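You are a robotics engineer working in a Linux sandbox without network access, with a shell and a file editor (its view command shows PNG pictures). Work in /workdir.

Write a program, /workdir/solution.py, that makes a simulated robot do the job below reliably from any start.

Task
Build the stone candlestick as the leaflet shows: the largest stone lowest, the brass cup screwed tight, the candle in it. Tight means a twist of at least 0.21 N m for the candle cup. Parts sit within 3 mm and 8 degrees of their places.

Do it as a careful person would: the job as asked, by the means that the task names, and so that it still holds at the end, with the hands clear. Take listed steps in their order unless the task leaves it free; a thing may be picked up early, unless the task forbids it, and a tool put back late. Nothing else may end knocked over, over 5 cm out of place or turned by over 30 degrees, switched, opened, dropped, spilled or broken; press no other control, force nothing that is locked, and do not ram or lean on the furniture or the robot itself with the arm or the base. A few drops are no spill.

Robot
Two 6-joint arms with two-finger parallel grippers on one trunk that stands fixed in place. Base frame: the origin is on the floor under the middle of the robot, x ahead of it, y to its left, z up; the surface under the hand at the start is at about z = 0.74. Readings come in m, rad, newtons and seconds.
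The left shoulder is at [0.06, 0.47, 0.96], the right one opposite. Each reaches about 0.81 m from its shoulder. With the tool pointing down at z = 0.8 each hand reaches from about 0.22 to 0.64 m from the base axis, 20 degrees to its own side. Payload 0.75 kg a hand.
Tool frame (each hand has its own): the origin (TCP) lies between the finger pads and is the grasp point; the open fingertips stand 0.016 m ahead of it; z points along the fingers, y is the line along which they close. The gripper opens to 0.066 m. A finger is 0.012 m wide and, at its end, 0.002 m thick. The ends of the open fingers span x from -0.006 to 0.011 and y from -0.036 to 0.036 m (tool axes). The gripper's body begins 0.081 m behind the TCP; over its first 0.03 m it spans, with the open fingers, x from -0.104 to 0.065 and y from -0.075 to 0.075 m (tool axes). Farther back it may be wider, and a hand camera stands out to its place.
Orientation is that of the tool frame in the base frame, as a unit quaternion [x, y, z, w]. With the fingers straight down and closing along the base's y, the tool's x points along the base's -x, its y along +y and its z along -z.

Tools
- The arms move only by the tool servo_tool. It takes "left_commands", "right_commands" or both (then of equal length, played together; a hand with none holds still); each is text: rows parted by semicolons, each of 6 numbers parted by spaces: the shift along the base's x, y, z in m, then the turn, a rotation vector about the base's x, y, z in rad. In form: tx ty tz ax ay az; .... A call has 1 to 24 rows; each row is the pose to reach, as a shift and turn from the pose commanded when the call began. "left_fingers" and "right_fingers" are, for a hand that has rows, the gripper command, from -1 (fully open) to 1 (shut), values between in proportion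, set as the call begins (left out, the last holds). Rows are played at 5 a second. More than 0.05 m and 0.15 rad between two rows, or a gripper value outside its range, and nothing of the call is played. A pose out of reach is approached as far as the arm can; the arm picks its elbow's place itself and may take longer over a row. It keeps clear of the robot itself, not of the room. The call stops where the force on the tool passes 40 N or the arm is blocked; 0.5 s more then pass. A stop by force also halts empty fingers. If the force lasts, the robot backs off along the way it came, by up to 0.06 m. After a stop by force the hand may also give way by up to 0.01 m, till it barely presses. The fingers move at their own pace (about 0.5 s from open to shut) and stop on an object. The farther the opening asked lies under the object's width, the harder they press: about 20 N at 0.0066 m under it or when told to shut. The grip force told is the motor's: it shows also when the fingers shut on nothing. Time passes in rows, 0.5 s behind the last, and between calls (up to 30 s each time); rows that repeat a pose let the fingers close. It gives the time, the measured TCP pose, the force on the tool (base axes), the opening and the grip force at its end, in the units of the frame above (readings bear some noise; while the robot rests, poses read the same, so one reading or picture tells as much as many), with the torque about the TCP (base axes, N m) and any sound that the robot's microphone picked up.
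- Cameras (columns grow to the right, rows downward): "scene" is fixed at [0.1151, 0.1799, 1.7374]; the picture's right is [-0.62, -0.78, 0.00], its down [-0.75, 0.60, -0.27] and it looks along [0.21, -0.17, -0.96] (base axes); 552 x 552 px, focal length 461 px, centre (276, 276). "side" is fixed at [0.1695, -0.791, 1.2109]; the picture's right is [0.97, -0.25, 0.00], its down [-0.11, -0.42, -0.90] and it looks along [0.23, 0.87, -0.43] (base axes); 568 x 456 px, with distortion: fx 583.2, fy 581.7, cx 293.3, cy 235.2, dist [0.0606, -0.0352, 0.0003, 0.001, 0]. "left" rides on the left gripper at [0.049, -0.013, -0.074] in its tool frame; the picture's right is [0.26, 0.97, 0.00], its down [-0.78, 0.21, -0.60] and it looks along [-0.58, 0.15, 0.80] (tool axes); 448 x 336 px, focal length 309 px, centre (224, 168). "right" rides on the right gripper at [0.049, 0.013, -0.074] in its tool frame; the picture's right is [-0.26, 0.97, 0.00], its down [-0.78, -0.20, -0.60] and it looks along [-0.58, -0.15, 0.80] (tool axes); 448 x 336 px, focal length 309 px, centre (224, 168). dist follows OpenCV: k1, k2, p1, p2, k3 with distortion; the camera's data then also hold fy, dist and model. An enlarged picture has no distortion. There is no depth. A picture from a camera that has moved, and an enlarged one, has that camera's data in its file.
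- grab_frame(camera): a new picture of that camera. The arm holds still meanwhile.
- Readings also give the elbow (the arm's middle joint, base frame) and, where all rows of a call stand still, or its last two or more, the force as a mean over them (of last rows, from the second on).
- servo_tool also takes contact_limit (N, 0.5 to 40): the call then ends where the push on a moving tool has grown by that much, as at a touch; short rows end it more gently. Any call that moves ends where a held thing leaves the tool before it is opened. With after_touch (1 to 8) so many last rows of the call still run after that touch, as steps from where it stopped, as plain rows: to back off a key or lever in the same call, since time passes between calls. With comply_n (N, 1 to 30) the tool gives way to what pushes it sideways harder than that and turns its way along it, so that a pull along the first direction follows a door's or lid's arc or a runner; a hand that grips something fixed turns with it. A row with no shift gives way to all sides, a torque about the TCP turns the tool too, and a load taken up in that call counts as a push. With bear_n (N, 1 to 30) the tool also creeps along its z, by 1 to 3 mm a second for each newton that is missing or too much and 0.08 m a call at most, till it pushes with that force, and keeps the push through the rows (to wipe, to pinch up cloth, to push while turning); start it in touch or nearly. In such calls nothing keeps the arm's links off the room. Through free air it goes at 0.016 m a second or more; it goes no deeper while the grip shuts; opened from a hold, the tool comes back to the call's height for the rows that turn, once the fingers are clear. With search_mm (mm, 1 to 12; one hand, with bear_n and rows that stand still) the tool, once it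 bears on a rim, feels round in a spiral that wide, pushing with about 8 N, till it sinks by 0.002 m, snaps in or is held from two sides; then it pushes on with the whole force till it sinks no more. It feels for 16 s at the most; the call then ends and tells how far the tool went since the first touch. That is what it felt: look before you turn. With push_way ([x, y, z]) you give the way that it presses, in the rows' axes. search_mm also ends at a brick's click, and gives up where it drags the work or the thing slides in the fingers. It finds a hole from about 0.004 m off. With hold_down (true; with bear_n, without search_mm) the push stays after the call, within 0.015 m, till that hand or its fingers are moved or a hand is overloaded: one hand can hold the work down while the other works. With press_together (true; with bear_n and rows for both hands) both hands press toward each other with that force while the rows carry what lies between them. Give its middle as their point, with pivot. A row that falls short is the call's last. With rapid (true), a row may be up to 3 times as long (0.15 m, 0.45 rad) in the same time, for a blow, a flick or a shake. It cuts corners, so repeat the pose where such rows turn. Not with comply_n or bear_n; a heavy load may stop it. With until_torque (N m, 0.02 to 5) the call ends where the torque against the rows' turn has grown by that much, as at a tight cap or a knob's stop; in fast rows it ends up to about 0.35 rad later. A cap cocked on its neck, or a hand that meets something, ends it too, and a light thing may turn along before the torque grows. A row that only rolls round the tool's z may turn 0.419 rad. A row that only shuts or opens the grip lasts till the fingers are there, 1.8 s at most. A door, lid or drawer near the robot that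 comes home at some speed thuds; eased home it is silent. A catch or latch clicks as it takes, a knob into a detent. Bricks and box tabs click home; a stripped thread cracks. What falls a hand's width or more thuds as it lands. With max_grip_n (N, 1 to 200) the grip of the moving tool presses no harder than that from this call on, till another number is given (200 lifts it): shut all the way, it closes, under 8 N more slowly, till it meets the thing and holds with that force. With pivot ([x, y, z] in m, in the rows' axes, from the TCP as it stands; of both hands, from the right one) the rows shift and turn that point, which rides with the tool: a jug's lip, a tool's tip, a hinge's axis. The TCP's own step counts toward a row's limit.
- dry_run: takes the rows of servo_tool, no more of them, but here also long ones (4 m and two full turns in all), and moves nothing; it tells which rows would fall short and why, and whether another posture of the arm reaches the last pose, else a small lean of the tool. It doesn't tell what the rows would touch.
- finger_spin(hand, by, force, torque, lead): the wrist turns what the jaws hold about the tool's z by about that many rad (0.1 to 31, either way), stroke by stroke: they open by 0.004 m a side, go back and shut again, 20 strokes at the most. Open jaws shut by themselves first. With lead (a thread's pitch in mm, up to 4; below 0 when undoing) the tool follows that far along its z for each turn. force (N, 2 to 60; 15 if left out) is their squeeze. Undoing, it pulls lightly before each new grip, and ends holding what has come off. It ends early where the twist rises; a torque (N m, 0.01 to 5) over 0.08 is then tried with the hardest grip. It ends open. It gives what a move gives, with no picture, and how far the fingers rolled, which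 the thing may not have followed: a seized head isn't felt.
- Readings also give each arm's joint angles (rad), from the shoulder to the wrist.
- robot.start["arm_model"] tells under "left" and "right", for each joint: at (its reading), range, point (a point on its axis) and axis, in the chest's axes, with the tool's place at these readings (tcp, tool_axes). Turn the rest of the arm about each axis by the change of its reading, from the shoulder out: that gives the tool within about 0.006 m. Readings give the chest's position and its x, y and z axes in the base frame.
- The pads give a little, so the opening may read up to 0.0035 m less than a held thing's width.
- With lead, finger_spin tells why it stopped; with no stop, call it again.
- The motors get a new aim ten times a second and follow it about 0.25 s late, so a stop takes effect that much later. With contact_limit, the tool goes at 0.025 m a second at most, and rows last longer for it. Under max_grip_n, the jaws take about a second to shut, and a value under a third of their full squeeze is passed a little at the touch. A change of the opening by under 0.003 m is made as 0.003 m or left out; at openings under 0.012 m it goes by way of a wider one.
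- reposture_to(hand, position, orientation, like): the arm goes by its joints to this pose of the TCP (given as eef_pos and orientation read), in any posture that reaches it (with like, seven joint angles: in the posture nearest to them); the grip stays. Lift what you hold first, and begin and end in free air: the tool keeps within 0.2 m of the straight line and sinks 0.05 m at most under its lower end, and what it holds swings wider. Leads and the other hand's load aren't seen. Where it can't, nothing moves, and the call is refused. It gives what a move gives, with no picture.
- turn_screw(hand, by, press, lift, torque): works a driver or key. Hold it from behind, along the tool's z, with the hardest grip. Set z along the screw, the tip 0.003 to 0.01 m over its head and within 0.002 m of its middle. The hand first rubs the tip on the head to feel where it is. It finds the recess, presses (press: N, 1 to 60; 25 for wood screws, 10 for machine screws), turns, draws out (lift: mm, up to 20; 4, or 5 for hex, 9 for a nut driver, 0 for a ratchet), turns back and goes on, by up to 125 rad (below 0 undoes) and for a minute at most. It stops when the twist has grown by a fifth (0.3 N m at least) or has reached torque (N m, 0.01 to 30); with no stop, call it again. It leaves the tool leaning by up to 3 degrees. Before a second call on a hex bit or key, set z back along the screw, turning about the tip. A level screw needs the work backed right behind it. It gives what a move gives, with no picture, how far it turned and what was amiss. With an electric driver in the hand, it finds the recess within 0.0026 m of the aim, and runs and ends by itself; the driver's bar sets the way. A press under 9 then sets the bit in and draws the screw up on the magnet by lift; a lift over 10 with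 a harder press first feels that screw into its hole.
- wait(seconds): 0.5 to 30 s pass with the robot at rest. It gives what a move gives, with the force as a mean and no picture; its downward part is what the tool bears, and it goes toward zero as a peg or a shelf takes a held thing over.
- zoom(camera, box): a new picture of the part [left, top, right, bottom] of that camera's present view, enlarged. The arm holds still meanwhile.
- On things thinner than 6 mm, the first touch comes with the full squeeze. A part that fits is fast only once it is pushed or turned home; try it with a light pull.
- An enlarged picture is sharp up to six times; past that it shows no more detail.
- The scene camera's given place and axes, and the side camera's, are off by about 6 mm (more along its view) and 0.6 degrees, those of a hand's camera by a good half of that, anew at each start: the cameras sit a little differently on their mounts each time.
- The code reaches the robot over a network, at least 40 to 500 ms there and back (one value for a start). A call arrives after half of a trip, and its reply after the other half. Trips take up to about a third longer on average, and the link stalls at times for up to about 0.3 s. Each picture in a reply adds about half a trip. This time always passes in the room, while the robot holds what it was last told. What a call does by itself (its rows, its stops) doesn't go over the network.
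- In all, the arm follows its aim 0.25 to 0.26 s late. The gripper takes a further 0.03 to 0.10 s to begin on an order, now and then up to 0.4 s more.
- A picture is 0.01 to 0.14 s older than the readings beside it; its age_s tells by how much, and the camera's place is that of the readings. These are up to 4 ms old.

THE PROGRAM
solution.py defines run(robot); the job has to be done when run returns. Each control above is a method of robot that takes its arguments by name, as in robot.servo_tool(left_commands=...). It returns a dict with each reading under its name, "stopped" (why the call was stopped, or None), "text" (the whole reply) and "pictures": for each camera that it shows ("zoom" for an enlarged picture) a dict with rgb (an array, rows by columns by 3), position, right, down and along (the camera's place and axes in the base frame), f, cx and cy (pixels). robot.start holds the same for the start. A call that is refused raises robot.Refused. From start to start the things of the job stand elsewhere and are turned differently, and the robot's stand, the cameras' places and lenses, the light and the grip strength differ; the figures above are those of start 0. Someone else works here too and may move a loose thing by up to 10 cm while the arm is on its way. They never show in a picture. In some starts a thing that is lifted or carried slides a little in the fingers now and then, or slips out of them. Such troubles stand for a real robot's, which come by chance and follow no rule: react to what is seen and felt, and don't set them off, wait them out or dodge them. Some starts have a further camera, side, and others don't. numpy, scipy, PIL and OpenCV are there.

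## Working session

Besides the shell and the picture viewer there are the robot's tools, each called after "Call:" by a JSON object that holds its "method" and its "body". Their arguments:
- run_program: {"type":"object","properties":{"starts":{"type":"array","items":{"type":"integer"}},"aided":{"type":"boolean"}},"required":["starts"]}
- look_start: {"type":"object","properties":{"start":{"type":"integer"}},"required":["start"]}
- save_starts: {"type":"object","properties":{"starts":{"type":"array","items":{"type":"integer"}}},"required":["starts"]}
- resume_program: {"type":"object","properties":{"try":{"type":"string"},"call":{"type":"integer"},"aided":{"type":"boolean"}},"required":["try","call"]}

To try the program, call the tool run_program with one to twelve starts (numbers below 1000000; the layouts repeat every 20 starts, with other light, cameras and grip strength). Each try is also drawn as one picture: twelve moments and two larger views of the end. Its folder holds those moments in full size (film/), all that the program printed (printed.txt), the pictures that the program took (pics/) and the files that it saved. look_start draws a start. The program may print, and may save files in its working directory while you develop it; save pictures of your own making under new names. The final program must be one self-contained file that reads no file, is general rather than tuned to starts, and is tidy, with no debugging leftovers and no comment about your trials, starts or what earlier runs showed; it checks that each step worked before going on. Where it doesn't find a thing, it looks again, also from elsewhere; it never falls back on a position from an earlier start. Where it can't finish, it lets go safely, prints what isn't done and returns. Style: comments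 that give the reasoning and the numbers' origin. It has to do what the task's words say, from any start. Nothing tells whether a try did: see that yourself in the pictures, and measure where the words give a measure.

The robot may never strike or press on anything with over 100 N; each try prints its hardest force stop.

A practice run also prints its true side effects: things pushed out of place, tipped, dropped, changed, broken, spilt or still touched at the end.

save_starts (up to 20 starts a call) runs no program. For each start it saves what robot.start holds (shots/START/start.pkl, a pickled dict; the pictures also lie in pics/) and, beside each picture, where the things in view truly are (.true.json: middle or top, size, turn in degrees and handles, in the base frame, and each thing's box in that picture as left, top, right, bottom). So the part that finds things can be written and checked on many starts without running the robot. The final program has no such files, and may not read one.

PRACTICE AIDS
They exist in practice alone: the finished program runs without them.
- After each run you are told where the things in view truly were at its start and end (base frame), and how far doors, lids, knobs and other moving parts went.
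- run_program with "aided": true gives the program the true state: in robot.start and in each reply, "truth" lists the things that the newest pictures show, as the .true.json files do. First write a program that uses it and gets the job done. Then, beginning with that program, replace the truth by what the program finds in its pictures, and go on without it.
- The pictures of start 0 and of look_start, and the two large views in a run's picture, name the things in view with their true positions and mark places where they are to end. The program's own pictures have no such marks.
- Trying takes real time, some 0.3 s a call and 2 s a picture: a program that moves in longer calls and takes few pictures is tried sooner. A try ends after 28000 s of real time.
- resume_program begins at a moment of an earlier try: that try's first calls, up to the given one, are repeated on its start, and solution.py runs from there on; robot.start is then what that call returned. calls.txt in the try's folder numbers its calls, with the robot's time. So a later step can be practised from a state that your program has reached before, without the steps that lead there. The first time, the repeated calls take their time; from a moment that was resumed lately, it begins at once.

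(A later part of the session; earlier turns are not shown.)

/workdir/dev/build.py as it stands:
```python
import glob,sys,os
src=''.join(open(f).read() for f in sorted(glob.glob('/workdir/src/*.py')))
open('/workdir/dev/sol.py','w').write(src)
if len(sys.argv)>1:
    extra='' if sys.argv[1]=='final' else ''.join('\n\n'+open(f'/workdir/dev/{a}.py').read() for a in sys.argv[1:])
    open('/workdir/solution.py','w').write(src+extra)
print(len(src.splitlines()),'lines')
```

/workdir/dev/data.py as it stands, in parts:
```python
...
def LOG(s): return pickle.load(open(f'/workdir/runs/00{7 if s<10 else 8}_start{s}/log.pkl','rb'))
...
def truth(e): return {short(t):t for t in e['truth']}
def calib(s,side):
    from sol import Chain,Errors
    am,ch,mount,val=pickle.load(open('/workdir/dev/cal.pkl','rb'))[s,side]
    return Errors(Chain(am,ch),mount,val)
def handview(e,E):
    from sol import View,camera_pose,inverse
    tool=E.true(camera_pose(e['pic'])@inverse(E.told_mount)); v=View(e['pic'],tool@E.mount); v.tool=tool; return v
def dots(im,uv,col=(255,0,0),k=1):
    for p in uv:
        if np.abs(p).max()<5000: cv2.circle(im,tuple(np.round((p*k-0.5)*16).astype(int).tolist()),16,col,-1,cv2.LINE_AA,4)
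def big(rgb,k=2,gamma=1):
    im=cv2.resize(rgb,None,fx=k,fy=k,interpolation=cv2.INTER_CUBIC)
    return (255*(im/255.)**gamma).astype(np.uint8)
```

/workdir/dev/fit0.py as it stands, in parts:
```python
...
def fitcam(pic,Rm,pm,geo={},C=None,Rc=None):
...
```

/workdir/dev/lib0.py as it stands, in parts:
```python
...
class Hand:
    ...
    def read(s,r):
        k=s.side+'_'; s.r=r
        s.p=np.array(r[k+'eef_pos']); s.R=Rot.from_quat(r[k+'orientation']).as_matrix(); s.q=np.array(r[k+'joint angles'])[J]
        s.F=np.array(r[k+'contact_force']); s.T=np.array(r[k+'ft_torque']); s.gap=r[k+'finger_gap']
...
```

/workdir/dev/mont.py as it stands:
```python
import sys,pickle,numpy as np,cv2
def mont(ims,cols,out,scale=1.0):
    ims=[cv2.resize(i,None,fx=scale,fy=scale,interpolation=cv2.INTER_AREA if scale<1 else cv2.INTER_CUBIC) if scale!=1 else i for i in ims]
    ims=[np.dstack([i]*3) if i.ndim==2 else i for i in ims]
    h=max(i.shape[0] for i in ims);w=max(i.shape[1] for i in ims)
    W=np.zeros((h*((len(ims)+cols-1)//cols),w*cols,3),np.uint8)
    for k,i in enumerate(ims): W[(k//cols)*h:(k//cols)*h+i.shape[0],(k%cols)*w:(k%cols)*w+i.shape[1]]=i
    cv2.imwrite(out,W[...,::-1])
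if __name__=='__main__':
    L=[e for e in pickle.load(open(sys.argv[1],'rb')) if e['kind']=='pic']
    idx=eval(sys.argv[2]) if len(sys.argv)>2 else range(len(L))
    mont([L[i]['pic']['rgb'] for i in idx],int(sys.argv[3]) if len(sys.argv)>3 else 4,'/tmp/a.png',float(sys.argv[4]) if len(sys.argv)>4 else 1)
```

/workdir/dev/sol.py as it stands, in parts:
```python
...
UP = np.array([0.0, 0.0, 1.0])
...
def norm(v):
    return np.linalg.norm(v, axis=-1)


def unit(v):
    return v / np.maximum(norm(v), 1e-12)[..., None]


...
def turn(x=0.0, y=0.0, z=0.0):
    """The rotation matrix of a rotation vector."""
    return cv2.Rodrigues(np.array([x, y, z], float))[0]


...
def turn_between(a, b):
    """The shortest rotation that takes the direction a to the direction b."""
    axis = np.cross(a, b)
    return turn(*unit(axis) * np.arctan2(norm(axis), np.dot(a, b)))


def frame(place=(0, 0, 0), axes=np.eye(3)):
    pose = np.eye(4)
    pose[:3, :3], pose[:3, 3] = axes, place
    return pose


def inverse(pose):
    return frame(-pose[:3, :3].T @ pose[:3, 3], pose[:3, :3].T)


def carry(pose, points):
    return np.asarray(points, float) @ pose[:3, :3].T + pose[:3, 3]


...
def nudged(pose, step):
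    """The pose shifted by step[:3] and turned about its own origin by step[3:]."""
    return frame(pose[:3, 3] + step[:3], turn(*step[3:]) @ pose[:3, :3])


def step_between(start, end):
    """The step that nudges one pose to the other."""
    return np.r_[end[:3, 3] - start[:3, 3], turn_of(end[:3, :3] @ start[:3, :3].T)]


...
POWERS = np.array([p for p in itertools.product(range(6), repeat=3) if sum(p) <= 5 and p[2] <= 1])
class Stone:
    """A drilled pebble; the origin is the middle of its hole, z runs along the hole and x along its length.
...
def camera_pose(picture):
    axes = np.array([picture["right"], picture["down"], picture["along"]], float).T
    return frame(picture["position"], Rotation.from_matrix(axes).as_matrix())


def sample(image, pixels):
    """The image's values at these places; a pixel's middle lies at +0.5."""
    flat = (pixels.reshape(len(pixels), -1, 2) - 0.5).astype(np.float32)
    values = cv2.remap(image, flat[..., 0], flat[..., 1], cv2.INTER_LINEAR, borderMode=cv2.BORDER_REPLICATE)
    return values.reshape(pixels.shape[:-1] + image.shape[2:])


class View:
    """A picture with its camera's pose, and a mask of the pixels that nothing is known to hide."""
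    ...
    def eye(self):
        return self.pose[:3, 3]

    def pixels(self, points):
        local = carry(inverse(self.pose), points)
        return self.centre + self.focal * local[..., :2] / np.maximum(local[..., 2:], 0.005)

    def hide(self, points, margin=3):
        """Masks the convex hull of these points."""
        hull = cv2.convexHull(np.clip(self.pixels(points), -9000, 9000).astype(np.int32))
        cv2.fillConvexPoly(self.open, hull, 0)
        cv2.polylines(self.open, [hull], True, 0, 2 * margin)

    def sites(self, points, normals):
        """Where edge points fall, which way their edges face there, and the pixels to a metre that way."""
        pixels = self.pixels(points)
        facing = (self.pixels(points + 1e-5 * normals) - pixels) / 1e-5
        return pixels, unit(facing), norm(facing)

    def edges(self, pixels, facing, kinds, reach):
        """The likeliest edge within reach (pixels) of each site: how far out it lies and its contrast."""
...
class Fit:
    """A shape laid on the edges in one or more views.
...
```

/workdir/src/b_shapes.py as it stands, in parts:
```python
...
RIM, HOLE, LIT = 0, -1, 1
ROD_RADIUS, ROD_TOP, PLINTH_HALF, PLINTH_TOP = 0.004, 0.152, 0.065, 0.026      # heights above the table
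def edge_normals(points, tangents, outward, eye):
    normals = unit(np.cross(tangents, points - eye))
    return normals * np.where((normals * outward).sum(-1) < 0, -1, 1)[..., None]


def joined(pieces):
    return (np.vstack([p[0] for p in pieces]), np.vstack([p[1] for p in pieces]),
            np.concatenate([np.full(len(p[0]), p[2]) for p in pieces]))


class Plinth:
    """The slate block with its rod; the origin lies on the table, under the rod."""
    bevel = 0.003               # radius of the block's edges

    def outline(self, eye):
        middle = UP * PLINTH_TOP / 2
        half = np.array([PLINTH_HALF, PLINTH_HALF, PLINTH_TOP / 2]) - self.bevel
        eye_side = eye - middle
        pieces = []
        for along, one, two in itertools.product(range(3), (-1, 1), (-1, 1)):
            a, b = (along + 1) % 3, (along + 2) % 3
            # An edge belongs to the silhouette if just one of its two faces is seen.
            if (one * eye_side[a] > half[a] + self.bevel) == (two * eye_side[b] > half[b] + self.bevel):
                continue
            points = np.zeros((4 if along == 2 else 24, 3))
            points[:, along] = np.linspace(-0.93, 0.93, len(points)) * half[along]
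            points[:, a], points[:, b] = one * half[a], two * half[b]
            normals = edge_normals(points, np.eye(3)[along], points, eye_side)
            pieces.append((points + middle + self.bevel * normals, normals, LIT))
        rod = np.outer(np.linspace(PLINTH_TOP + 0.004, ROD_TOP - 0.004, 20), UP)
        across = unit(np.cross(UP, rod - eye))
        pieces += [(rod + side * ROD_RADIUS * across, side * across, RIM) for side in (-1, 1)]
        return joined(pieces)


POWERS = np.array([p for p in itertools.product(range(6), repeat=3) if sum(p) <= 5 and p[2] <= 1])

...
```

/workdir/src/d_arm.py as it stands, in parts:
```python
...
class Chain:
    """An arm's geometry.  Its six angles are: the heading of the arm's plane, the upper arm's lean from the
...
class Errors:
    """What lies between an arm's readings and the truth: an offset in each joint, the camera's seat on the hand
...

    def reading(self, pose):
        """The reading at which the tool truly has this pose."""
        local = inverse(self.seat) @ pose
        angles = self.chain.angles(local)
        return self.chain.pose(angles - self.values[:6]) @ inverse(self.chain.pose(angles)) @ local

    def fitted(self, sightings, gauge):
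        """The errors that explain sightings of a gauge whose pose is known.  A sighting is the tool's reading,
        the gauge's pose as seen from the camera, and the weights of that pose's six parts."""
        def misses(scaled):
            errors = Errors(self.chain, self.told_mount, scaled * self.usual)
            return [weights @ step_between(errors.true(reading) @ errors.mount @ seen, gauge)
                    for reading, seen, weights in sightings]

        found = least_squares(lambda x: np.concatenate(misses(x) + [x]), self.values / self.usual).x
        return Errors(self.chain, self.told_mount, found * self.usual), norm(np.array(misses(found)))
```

View /tmp/a.png

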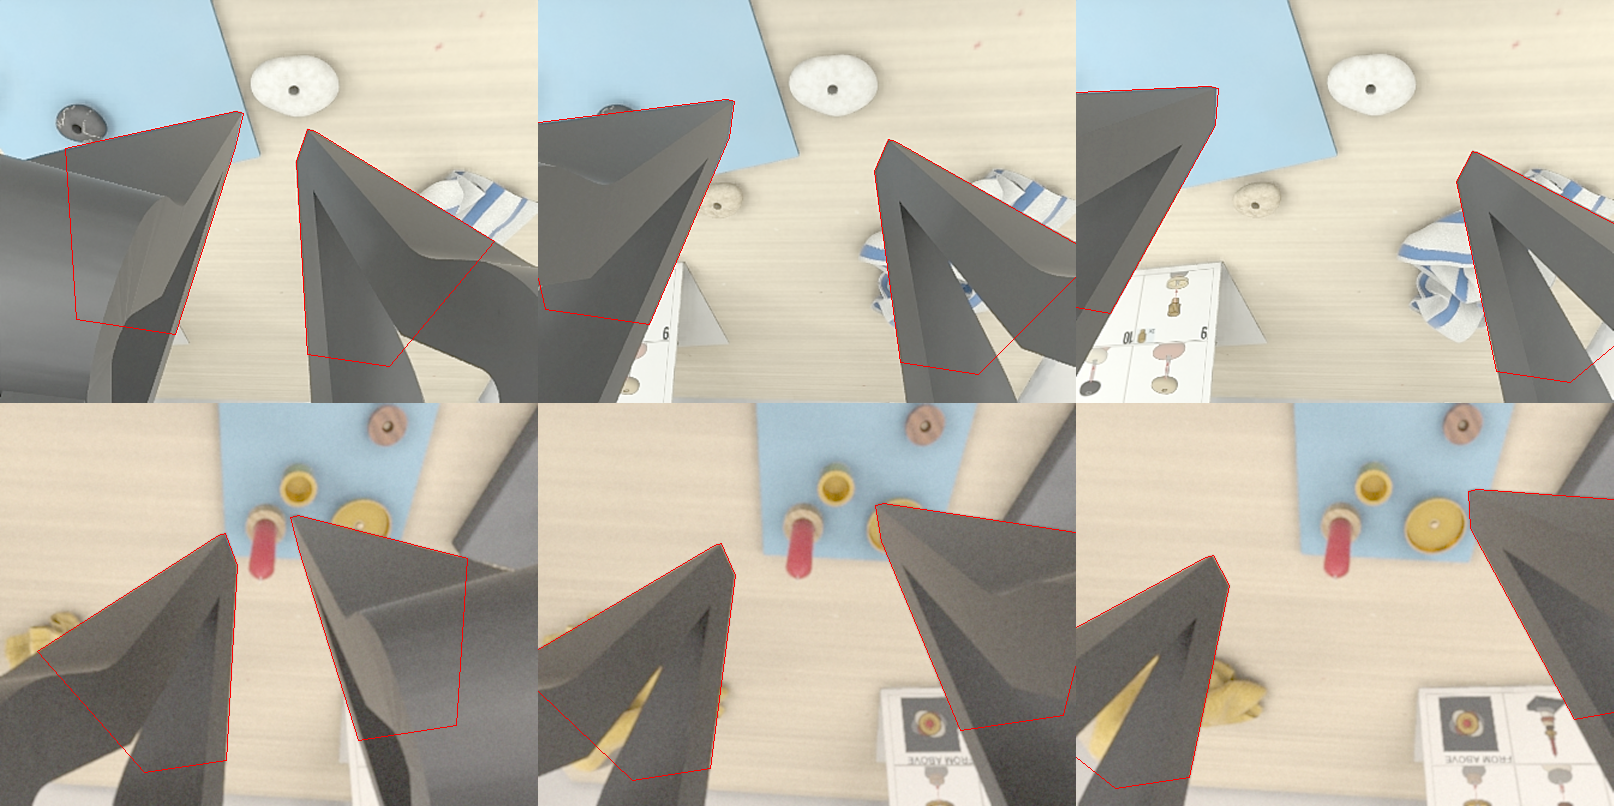

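```bash
cd /workdir && python3 - <<'E'
import re
p='src/b_shapes.py'; s=open(p).read()
a=s.index('class Plinth:'); b=s.index('POWERS =')
s=s[:a]+'''def box(low, high):
    return np.array(list(itertools.product(*zip(low, high))), float)


def block_outline(corners, eye, spacing, bevel=0.0):
    """Points and normals along the silhouette of a convex block, grown by the radius of its edges."""
    middle = corners.mean(0)
    rays = (corners - eye) @ turn_between(UP, unit(middle - eye))
    order = cv2.convexHull((rays[:, :2] / rays[:, 2:]).astype(np.float32), returnPoints=False)[:, 0]
    points, tangents = [], []
    for start, end in zip(corners[order], corners[np.roll(order, 1)]):
        count = max(int(norm(end - start) / spacing), 1)
        points.append(start + np.outer((np.arange(count) + 0.5) / count, end - start))
        tangents.append(np.tile(end - start, (count, 1)))
    points = np.vstack(points)
    normals = edge_normals(points, np.vstack(tangents), points - middle, eye)
    return points + bevel * normals, normals


class Fingers:
    """The two fingers in the tool's frame, as wedges measured from the hand cameras' pictures."""
    tip = box((-0.0012, 0.0, 0.0156), (0.0086, 0.0020, 0.0156))[::2]        # y counts from the pad outward
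    root = box((-0.0176, 0.0046, -0.03), (0.0178, 0.0221, -0.03))[::2]

    def __init__(self, gap):
        self.gap = gap

    def wedges(self, length=1.0):
        corners = np.vstack([self.tip, self.tip + length * (self.root - self.tip)]) + [0, self.gap / 2, 0]
        return corners, corners * [1, -1, 1]

    def outline(self, eye):
        pieces = []
        for wedge in self.wedges():
            points, normals = block_outline(wedge, eye, 0.002)
            free = points[:, 2] > -0.02         # further back the wedge runs into the finger's base
            pieces.append((points[free], normals[free], LIT))
        return joined(pieces)


class Plinth:
    """The slate block with its rod; the origin lies on the table, under the rod."""
    bevel = 0.003
    corners = box((bevel - PLINTH_HALF,) * 2 + (bevel,), (PLINTH_HALF - bevel,) * 2 + (PLINTH_TOP - bevel,))

    def outline(self, eye):
        pieces = [(*block_outline(self.corners, eye, 0.005, self.bevel), LIT)]
        rod = np.outer(np.linspace(PLINTH_TOP + 0.004, ROD_TOP - 0.004, 20), UP)
        across = unit(np.cross(UP, rod - eye))
        pieces += [(rod + side * ROD_RADIUS * across, side * across, RIM) for side in (-1, 1)]
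        return joined(pieces)


'''+s[b:]
open(p,'w').write(s)
p='src/d_arm.py'; s=open(p).read()
a=s.index('    def fitted(')
s=s[:a]+'''    def fitted(self, fingers, sightings, gauge):
        """The errors that explain how the camera sees its own fingers and a gauge whose pose is known, and how
        badly each sighting of the gauge still fits.  fingers is a Fit in the tool's frame; a sighting is the
        tool's reading, the camera pose that was assumed, and the gauge's Fit in that picture."""
        def weights(fit):       # no fit is trusted beyond 0.2 mm and 0.06 degrees
            return np.linalg.cholesky(np.linalg.inv(fit.spread + np.diag([0.0002] * 3 + [0.001] * 3) ** 2)).T

        terms = [(None, inverse(self.mount) @ fingers.pose, np.eye(4), weights(fingers))]
        terms += [(reading, inverse(camera) @ fit.pose, gauge, weights(fit)) for reading, camera, fit in sightings]

        def misses(scaled):
            errors = Errors(self.chain, self.told_mount, scaled * self.usual)
            return [weight @ step_between((errors.mount if reading is None else errors.camera(reading)) @ seen, true)
                    for reading, seen, true, weight in terms]

        found = least_squares(lambda x: np.concatenate(misses(x) + [x]), self.values / self.usual).x
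        return Errors(self.chain, self.told_mount, found * self.usual), norm(np.array(misses(found)))[1:]
'''
s=s.replace('''    def reading(self, pose):''','''    def camera(self, reading):
        return self.true(reading) @ self.mount

    def reading(self, pose):''')
open(p,'w').write(s)
E
python3 dev/build.py
cat > dev/c1.py <<'E'
from data import *
from sol import *
import fit0
out={}
for s in range(20):
    L=LOG(s); st=[e for e in L if e['kind']=='start'][0]['start']
    pics=pickle.load(open(f'shots/{s}/start.pkl','rb'))
    for side in('left','right'):
        chain=Chain(st['arm_model'][side],np.array(st['chest position']))
        rd=frame(pics[side+'_eef_pos'],Rotation.from_quat(pics[side+'_orientation']).as_matrix())
        mount=inverse(rd)@camera_pose(pics['pictures'][side]); E0=Errors(chain,mount)
        S=[];ms=[]; V=[e for e in L if e.get('tag')=='plinth' and e['side']==side]
        FF=Fit(Fingers(V[0]['gap']),np.eye(4),[View(e['pic'],mount) for e in V],[.004]*3+[.008]*3,(30,20,12,8,5,3,2,2))
        t=truth(V[-1])['plinth']; G=frame([*t['centre'][:2],.74],turn(z=np.radians(t['yaw'])))
        for e in V:
            if 'plinth' not in truth(e) or norm(np.array(truth(e)['plinth']['centre'])-t['centre'])>0.002: continue
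            C,Rc,d=fit0.fitcam(e['pic'],G[:3,:3],G[:3,3],dict(H=0.026,rho=0.003))
            cam=camera_pose(e['pic']); v=View(e['pic'],cam); g=cam@inverse(frame(C,Rc))
            F=Fit(Plinth(),g,[v],[.02]*3+[.1]*3,(4,3,2,2)); ms.append(F.match)
            if F.match<0.6: continue
            S.append((cam@inverse(mount),cam,F))
        E1,m=E0.fitted(FF,S,G); out[s,side]=(st['arm_model'][side],np.array(st['chest position']),mount,E1.values)
        print(s,side[0],round(FF.match,2),m.round(1),np.degrees(E1.values[:6]).round(1),(E1.values[6:9]*1000).round(1),np.degrees(E1.values[9:12]).round(1),(E1.values[12:15]*1000).round(1))
pickle.dump(out,open('dev/cal.pkl','wb'))
E
python3 dev/c1.py | awk 'NR%2==1 || /^15 r|^12 r|^3 r/'
cat > dev/s1.py <<'E'
from data import *
from sol import *
SZ=dict(grey=(86,55,24),white=(75,52,22),red=(66,46,21),tan=(56,42,19),black=(46,37,18))
V={k:[] for k in SZ}
for s in range(20):
    L=LOG(s)
    for e in L:
        if not e.get('tag','').startswith('part drilled') or (s,e['side']) in((13,'left'),(15,'right')): continue
        k={86:'grey',75:'white',66:'red',56:'tan',46:'black'}[round(float(e['tag'].split()[-1])*1000)]
        t=truth(e).get(k)
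        if t is None: continue
        v=handview(e,calib(s,e['side']))
        for w in Fingers(e['gap']).wedges(1.6): v.hide(carry(v.tool,w),5)
        V[k].append((s,v,t))
pickle.dump({k:[(s,dict(rgb=v.rgb,f=v.focal,cx=v.centre[0],cy=v.centre[1]),v.pose,v.open>0,t) for s,v,t in x] for k,x in V.items()},open('/tmp/stoneviews.pkl','wb'))
for k,x in V.items(): print(k,len(x),[t['tilt'] for s,v,t in x][::2],sorted({tuple(t['foot_top_z']) for s,v,t in x if t['tilt']==0}))
E
python3 dev/s1.py
```

```text
380 lines
0 l 0.99 [1.7 2.2 1.5 1.9 1.6] [-0.  -0.4 -0.   2.3 -0.5  1.6] [-3.8 -0.   8.4] [ 0.1  0.2 -0. ] [-9.8 -7.2 -4.9]
1 l 0.99 [1.7 1.5 1.7 2.5 1.8] [ 0.6 -0.1 -0.1 -1.1  0.2 -1. ] [ 3.8 -1.1 -1.6] [-0.2  0.2 -0.2] [-2.7 -0.2 -3.2]
2 l 0.99 [2.4 1.8 1.2 0.9 1.4] [ 0.7 -0.3 -0.1 -1.2 -0.4  1.2] [-6.3 -1.3  2.5] [-0.2 -0.2 -0.1] [-5.  -1.4 -4.5]
3 l 1.0 [1.6 3.2 1.7 2.9 1.6] [ 0.5 -0.1 -0.5 -2.7  0.7  5. ] [2.8 0.6 0.7] [-0.1  0.3  0.1] [ 2.1  4.6 -6.2]
3 r 0.99 [3.7 3.9 1.8 1.7 1.8] [-0.2  0.6 -0.8  1.  -1.1  2.4] [-1.4  1.  -1.3] [ 0.3  0.2 -0.4] [-5.7 -3.1  0.3]
4 l 1.0 [1.9 2.8 0.9 1.2 1.6] [ 0.2 -0.3  0.2  0.1 -0.6 -3.8] [ 0.7 -0.2 -2.9] [ 0.1  0.  -0.1] [-2.7 -2.5 -7.2]
5 l 0.99 [2.3 1.7 1.8 2.1 2.5] [-1.7  0.   0.2  5.9 -1.4 -0.1] [ 5.1  1.4 -3.2] [-0.1 -0.2 -0.1] [-6.  -4.8 -1.7]
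6 l 0.99 [1.6 1.  1.2 1.1 1.4] [ 0.4  0.  -0.5  0.8 -1.5  0.4] [ 4.9  1.2 -7.2] [0.1 0.1 0.2] [-12.1  -3.3  -2.7]
7 l 0.99 [1.1 0.8 2.4 2.4 1.7] [ 0.6 -0.1 -0.  -0.7 -1.2  0.2] [ 0.8 -2.7  0.3] [-0.3 -0.3  0. ] [-6.4 -1.6 -5.8]
8 l 0.99 [1.4 1.7 0.7 2.3 1.2] [-0.6  0.  -0.4  2.   2.5  4.4] [ 1.6 -4.4  2.7] [-0.1  0.1  0.2] [ 5.8 -1.4 -4.7]
9 l 1.0 [1.6 2.5 2.  2.2 1.9] [ 1.3  0.1 -0.1 -3.5  0.8  0.8] [ 0.  -1.1 -2.4] [-0.2  0.  -0.3] [-0.3  1.9 -1.7]
10 l 0.99 [2.7 1.9 2.1 3.  2.3] [-0.7  0.1  0.4  1.7  0.6 -1.3] [ 0.5  0.6 -2.7] [-0.1  0.1 -0. ] [5.5 1.7 0.7]
11 l 0.97 [1.9 2.3 1.1 2.  1.6] [ 0.6 -0.  -0.  -2.5 -2.2  2.7] [-2.7  1.8  3. ] [-0.   0.5  0.3] [-6.9  4.1 -0.3]
12 l 0.98 [1.2 1.2 1.6 0.5 1.3] [ 0.5 -0.2  0.1 -0.8  0.4  1.1] [0.7 1.6 1. ] [ 0.1 -0.3 -0.3] [-1.  -1.2 -3.3]
12 r 0.98 [2.9 3.3 3.7 2.8 2.2] [-1.4 -0.1 -0.5  5.2 -1.9 -0.1] [-4.4 -3.5  4.2] [ 0.1 -0.1  0.3] [-7.3 -6.7 -3. ]
13 l 0.99 [0.3] [ 1.4 -0.2 -0.  -4.1  0.1  1.2] [-2.8 -3.1  3.9] [ 0.1 -0.2 -0.1] [1.3 3.2 0.3]
14 l 1.0 [2.2 2.3 0.8 0.8 2.1] [-0.8  0.5 -0.5  2.8  1.8  2. ] [ 0.7  0.6 -2.7] [-0.5 -0.6  0. ] [ 3.8 -1.3 -2.5]
15 l 1.0 [1.2 1.8 0.7 1.1 0.9] [-0.7  0.5 -0.7  3.   0.1 -1.1] [-2.   1.6 -1.4] [-0.2 -0.1  0. ] [-4.4 -1.3 -3. ]
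15 r 0.96 [ 3.3  4.1  2.9  7.4 12. ] [ 1.2  0.9 -0.2 -5.1 -0.2  3. ] [ 3.1  1.4 -2.4] [-0.5 -0.3  0.3] [-3.5  6.8  4.4]
16 l 0.99 [3.6 2.2 2.  1.6 2.2] [-0.5  0.  -0.2  0.7 -0.8 -1.2] [-4.2 -0.1  0.2] [-0.2 -0.2 -0.1] [-1.4  1.3 -5.4]
17 l 1.0 [1.  1.6 0.9 1.6 2.4] [-0.6  0.4 -0.1  2.  -0.6 -0.4] [ 2.8 -3.2 -1.4] [-0.4  0.   0.1] [-1.  -0.7 -1.2]
18 l 1.0 [2.4 1.8 0.9 2.8 2.1] [ 1.  -0.   0.  -0.8 -0.8 -0.7] [ 2.5 -1.6 -5.1] [0.2 0.3 0. ] [-9.  -3.7 -1.8]
19 l 0.99 [3.4 1.1 1.5 2.9 2.9] [ 0.7  0.3 -0.4 -2.6 -0.   0.6] [-2.3 -0.7  4.3] [0.  0.2 0. ] [0.5 6.6 0.8]
grey 36 [0, 0, 0, 0, 0, 0, 25, 24, 0, 16, 6, 21, 0, 0, 0, 0, 0, 0] [(0.74, 0.764), (0.748, 0.772)]
white 38 [0, 0, 0, 16, 0, 0, 0, 16, 0, 0, 0, 0, 0, 0, 20, 0, 0, 17, 0] [(0.74, 0.762), (0.748, 0.77)]
red 38 [22, 0, 0, 0, 0, 0, 0, 0, 0, 0, 0, 0, 0, 0, 0, 21, 0, 0, 0] [(0.74, 0.761), (0.748, 0.769)]
tan 38 [0, 0, 0, 0, 0, 0, 0, 0, 0, 12, 0, 0, 0, 0, 0, 0, 21, 0, 0] [(0.74, 0.759), (0.748, 0.767)]
black 38 [0, 0, 0, 0, 0, 0, 0, 0, 0, 0, 0, 0, 0, 0, 0, 0, 0, 0, 0] [(0.748, 0.766)]
```

```bash
cd /workdir && cat > dev/learn.py <<'E'
from data import *
from sol import *
def learn(S,items,reaches,reg=0.03,verbose=True):
    """items: dicts view, pose, prior, doubt; refines S (Stone) and poses jointly"""
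    n=len(POWERS); deg=POWERS.sum(1)
    for reach in reaches:
        N=n+4+6*len(items); H=np.zeros((N,N)); b=np.zeros(N); res=[]; hres=[]
        for i,it in enumerate(items):
            v=it['view']; P=it['pose']; eye=carry(inverse(P),v.eye); X,Nl,K=S.outline(eye); R=P[:3,:3]
            A=X@R.T; Nw=Nl@R.T; px,fa,sc=v.sites(A+P[:3,3],Nw); o,c=v.edges(px,fa,K,reach*it.get('k',1)); ok=sample(v.open,px)>.99
            Js=np.zeros((len(X),n+4)); m=K==RIM; Js[m,:n]=S.terms(Nl[m]); h=~m; out=unit(X[h]*[1,1,0])
            Js[h,n]=(Nl[h]*out).sum(1); Js[h,n+1]=Nl[h,2]; Js[h,n+2:]=Nl[h,2:3]*X[h,:2]
            J=np.c_[Js,Nw,np.cross(A,Nw)]; w=np.clip((c-.01)/.03,0,1)*ok*(sc/.4/it.get('k',1))**2/(1+(o/it.get('k',1)/(reach/3))**2)
            idx=np.r_[np.arange(n+4),n+4+6*i+np.arange(6)]; H[np.ix_(idx,idx)]+=J.T@(J*w[:,None]); b[idx]+=J.T@(w*o/sc)
            j=idx[-6:]; pr=1/np.square(it['doubt']); H[j,j]+=pr; b[j]+=pr*step_between(P,it['prior']); res.append((o/sc)[ok&m]); hres.append((o/sc)[ok&h]); it['res']=np.median(abs(res[-1]))*1000
        pr=1/(reg*np.where(deg<=3,2,1))**2; H[np.arange(n),np.arange(n)]+=pr; b[:n]-=pr*S.factors
        pm=1/np.array([.001,.002,.1,.1])**2; j=n+np.arange(4); H[j,j]+=pm
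        x=np.linalg.solve(H,b); S.factors=S.factors+x[:n]; S.mouth=S.mouth+x[n:n+4]
        for i,it in enumerate(items): it['pose']=nudged(it['pose'],x[n+4+6*i:n+10+6*i])
    if verbose: print('res mm',np.percentile(abs(np.concatenate(res)),[50,90])*1000,np.percentile(abs(np.concatenate(hres)),[50,90])*1000,'mouth',S.mouth*[1000,1000,57,57],'ext',1000*S.reach(np.vstack([np.eye(3),-np.eye(3)])))
def draw(S,P,v,k=1,gamma=0.7,crop=None):
    im=big(v.rgb,k,gamma); X,N,K=S.outline(carry(inverse(P),v.eye)); uv=v.pixels(carry(P,X)); dots(im,uv,(255,0,255),k)
    if crop:
        c=(v.pixels(P[:3,3])*k).astype(int); im=cv2.copyMakeBorder(im,crop,crop,crop,crop,0); c=np.clip(c,0,[im.shape[1]-2*crop,im.shape[0]-2*crop]); im=im[c[1]:c[1]+2*crop,c[0]:c[0]+2*crop]
    return im
E
cat > dev/s2.py <<'E'
from learn import *
SZ=dict(grey=(86,55,24),white=(75,52,22),red=(66,46,21),tan=(56,42,19),black=(46,37,18))
D=pickle.load(open('/tmp/stoneviews.pkl','rb')); ims=[]; M={}
for k,x in D.items():
    h=np.array(SZ[k])/2000; S=Stone(h,np.zeros(len(POWERS)),[.005,h[2],0,0]); items=[]
    for s,pic,pose,op,t in x:
        if t['tilt']: continue
        v=View(pic,pose); v.open=op.astype(np.float32)
        P=frame([*t['centre'][:2],np.mean(t['foot_top_z'])],turn(z=np.radians(t['yaw'])))
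        items.append(dict(view=v,pose=P,prior=P,doubt=[.002,.002,.0005,.002,.002,.008],s=s))
    learn(S,items,(10,10,8,8,6,5,4,3,3,2,2,2)); M[k]=S
    print(k,np.round([it['res'] for it in items],2)); d=np.array([step_between(it['prior'],it['pose']) for it in items]); print(d.std(0)*[1000,1000,1000,57,57,57])
    ims+=[draw(S,it['pose'],it['view'],1.3,crop=150) for it in items[1::6][:5]]
pickle.dump({k:(S.half,S.factors,S.mouth) for k,S in M.items()},open('dev/stones0.pkl','wb'))
mont(ims,5,'/tmp/a.png')
E
time python3 dev/s2.py
```

```text
res mm [0.13 0.47] [0.11 0.33] mouth [ 4.5   8.93 -1.28 -6.35] ext [45.8  26.94 12.49 42.02 29.16 12.4 ]
grey [0.06 0.14 0.15 0.13 0.2  0.13 0.18 0.22 0.14 0.11 0.13 0.09 0.16 0.12 0.12 0.14 0.09 0.11 0.1  0.12 0.09 0.09  nan  nan 0.12 0.2 ]
[1.05 1.93 0.69 0.04 0.04 0.39]
res mm [0.1  0.28] [0.11 0.31] mouth [ 4.42  8.67 -4.16  0.19] ext [37.66 26.75 15.2  38.92 25.94 16.29]
white [0.08 0.08 0.1  0.14 0.1  0.08 0.08 0.1  0.12 0.11 0.07 0.1  0.11 0.12 0.12 0.11 0.08 0.09 0.12 0.14 0.08 0.07 0.1  0.1  0.1  0.11 0.09 0.12 0.09 0.08]
[2.33 1.58 0.77 0.07 0.04 0.42]
res mm [0.07 0.19] [0.1  0.35] mouth [ 4.48  8.74  1.84 -6.68] ext [34.38 24.57 14.99 32.24 22.37 14.83]
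red [0.08 0.1  0.09 0.08 0.08 0.06 0.08 0.06 0.07 0.06 0.07 0.08 0.07 0.06 0.08 0.08 0.06 0.07 0.08 0.07 0.07 0.09 0.08 0.08 0.06 0.08 0.06 0.06 0.06 0.08 0.07 0.06 0.08 0.07]
[1.82 1.38 0.5  0.04 0.04 0.43]
res mm [0.14 0.57] [0.12 0.36] mouth [4.45 7.55 5.47 1.37] ext [29.   21.43 13.32 27.6  21.13 13.37]
tan [0.12 0.08 0.27 0.17 0.11 0.08 0.21 0.22 0.09 0.08 0.19 0.35 0.12 0.18 0.08 0.08 0.11 0.09 0.26 0.18 0.17 0.16 0.19 0.16 0.13 0.08 0.09 0.1  0.18 0.22 0.1  0.17 0.19 0.18]
[2.1  1.79 0.92 0.05 0.04 0.54]
res mm [0.06 0.16] [0.13 0.41] mouth [ 4.74  7.93  0.06 -0.66] ext [23.   18.02 12.95 23.67 19.84 13.28]
black [0.09 0.06 0.06 0.06 0.05 0.07 0.07 0.07 0.06 0.06 0.05 0.08 0.04 0.06 0.03 0.06 0.06 0.06 0.07 0.07 0.07 0.07 0.07 0.06 0.04 0.06 0.06 0.06 0.04 0.04 0.06 0.06 0.06 0.05 0.06 0.08 0.06 0.05]
[1.63 1.28 0.38 0.03 0.03 0.28]
numpy/_core/fromnumeric.py:3860: RuntimeWarning: Mean of empty slice.
  return _methods._mean(a, axis=axis, dtype=dtype,
numpy/_core/_methods.py:144: RuntimeWarning: invalid value encountered in scalar divide
  ret = ret.dtype.type(ret / rcount)

real	0m13.074s
user	0m12.951s
sys	0m0.308s
```

View /tmp/a.png

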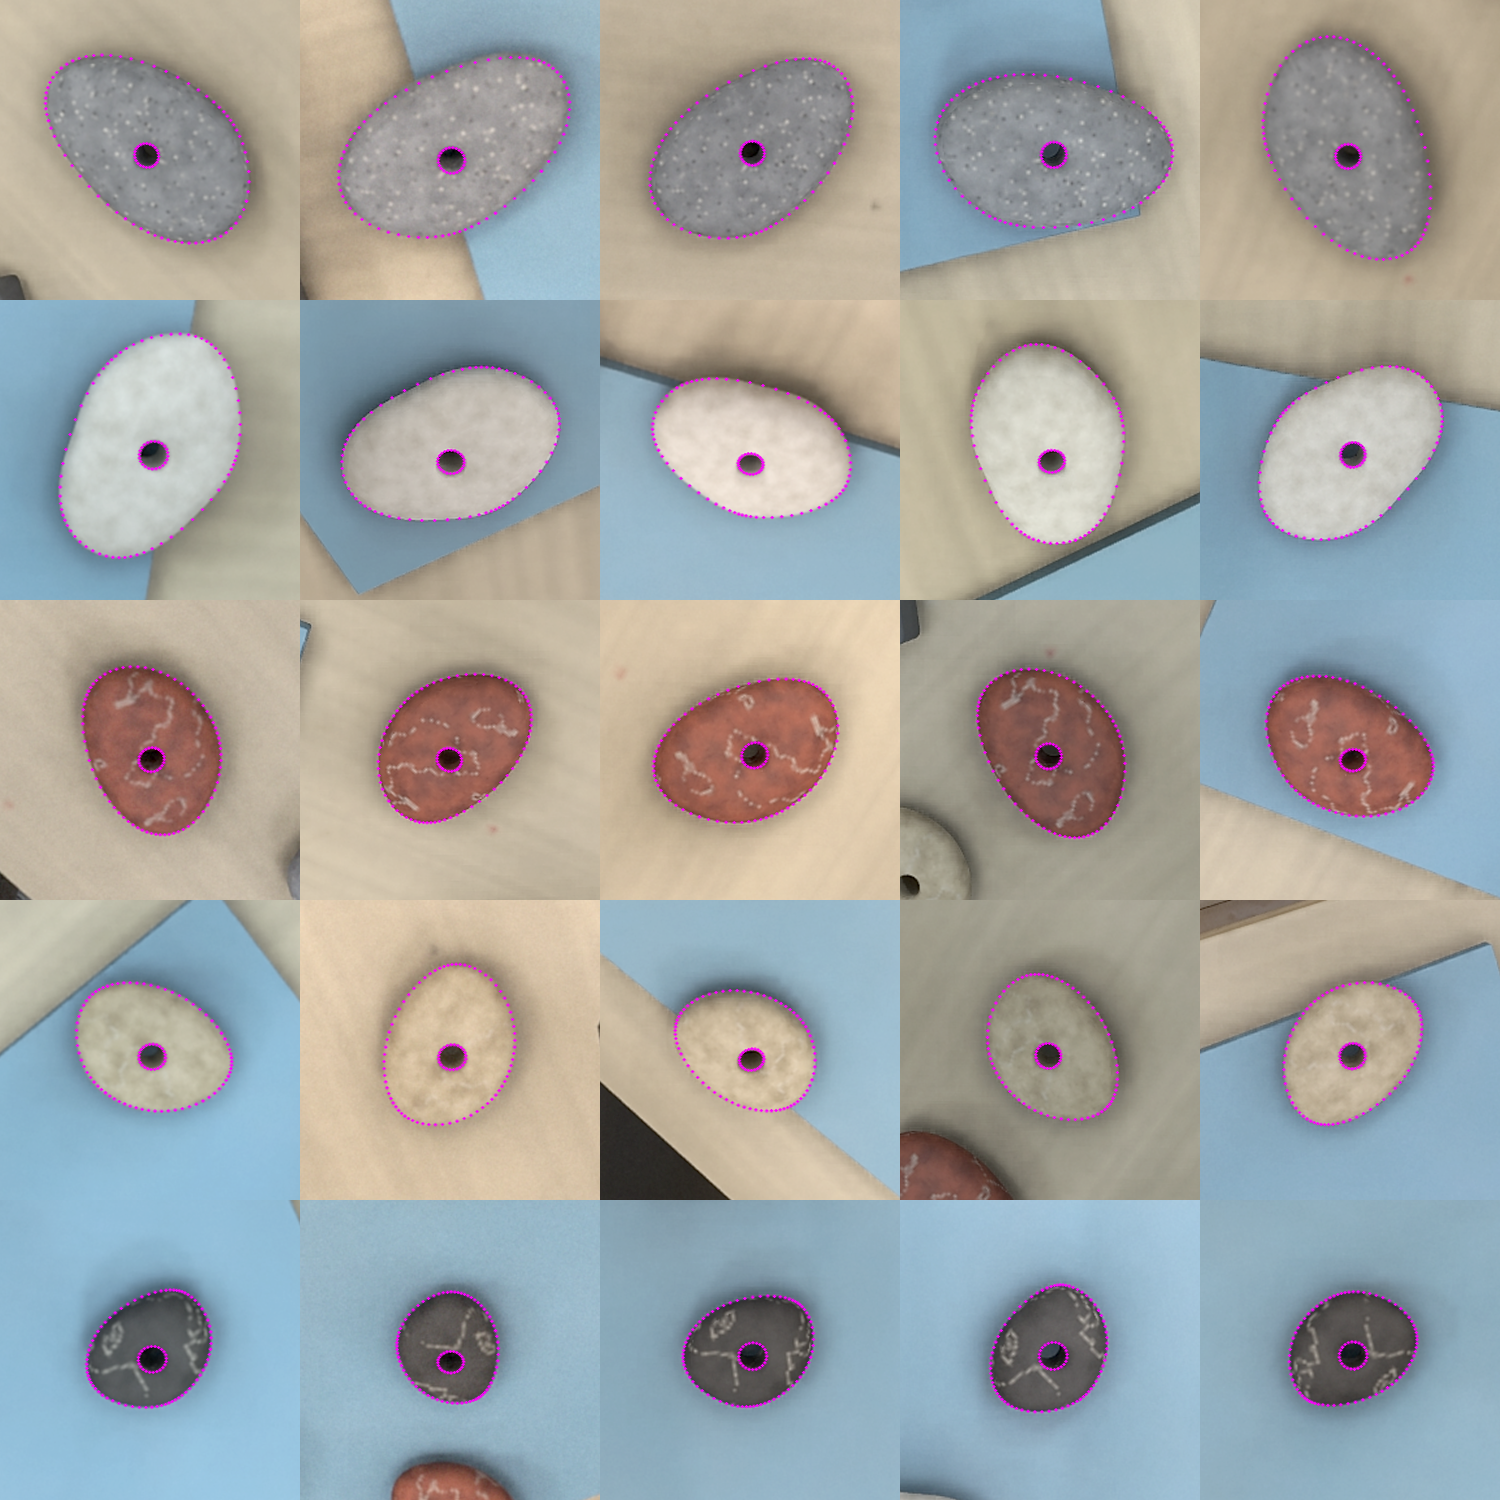

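```bash
cd /workdir && cat > dev/r1.py <<'E'
from learn import *
V={}
for s in range(20):
    for e in LOG(s):
        if not e.get('tag','').startswith('part') or 'stone' in e['tag'] or (s,e['side']) in((13,'left'),(15,'right')): continue
        v=handview(e,calib(s,e['side']))
        for w in Fingers(e['gap']).wedges(1.6): v.hide(carry(v.tool,w),5)
        for k,t in truth(e).items():
            if k in('collar','dish','cup','candle'):
                uv=v.pixels(t['centre']); m=70 if k!='collar' else 40
                if (uv>m).all() and (uv<[448-m,336-m]).all(): V.setdefault(k,[]).append((s,e['pic'],v.pose,v.open>0,t))
pickle.dump(V,open('/tmp/fitviews.pkl','wb')); ims=[]
for k,x in V.items():
    ang=[np.degrees(np.arccos(unit(p[:3,3]-t['centre'])[2])) for s,pic,p,o,t in x]; print(k,len(x),np.sort(ang).round(),x[0][4])
    for i in np.argsort(ang)[[len(x)//2,-6,-3,-1]]:
        s,pic,p,o,t=x[i]; v=View(pic,p); kk={'collar':4,'cup':3.5,'dish':2.6,'candle':1.6}[k]; im=big(v.rgb,kk,0.8); c=(v.pixels(t['centre'])*kk).astype(int); im=cv2.copyMakeBorder(im,200,200,200,200,0); ims.append(im[c[1]:c[1]+400,c[0]:c[0]+400])
mont(ims,4,'/tmp/a.png')
E
python3 dev/r1.py
```

```text
collar 40 [ 9. 11. 12. 13. 14. 14. 15. 15. 15. 16. 17. 17. 18. 19. 20. 21. 21. 22. 22. 23. 23. 24. 25. 25. 25. 25. 25. 26. 27. 27. 28. 28. 29. 30. 31. 32. 32. 34. 46. 50.] {'name': 'wooden collar', 'centre': [0.352, -0.284, 0.761], 'size': [0.028, 0.028, 0.01], 'yaw': 94.0, 'tilt': 0, 'foot_top_z': [0.756, 0.766]}
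dish 29 [12. 14. 16. 17. 17. 18. 18. 18. 19. 20. 22. 22. 22. 22. 23. 23. 26. 26. 26. 28. 29. 29. 36. 37. 37. 43. 46. 47. 48.] {'name': 'drip dish', 'centre': [0.437, -0.284, 0.76], 'size': [0.054, 0.054, 0.009], 'yaw': 94.0, 'tilt': 0, 'foot_top_z': [0.756, 0.765]}
candle 21 [11. 11. 13. 13. 15. 17. 17. 18. 19. 19. 27. 29. 30. 31. 31. 34. 36. 37. 40. 41. 42.] {'name': 'candle', 'centre': [0.447, -0.368, 0.798], 'size': [0.021, 0.021, 0.1], 'yaw': 94.0, 'tilt': 0, 'foot_top_z': [0.748, 0.848]}
cup 30 [11. 11. 12. 12. 13. 14. 15. 16. 17. 18. 18. 19. 20. 21. 21. 21. 22. 22. 23. 24. 25. 25. 26. 27. 28. 29. 30. 30. 34. 46.] {'name': 'candle cup', 'centre': [0.374, -0.338, 0.765], 'size': [0.029, 0.029, 0.034], 'yaw': 157.0, 'tilt': 0, 'foot_top_z': [0.748, 0.782]}
```

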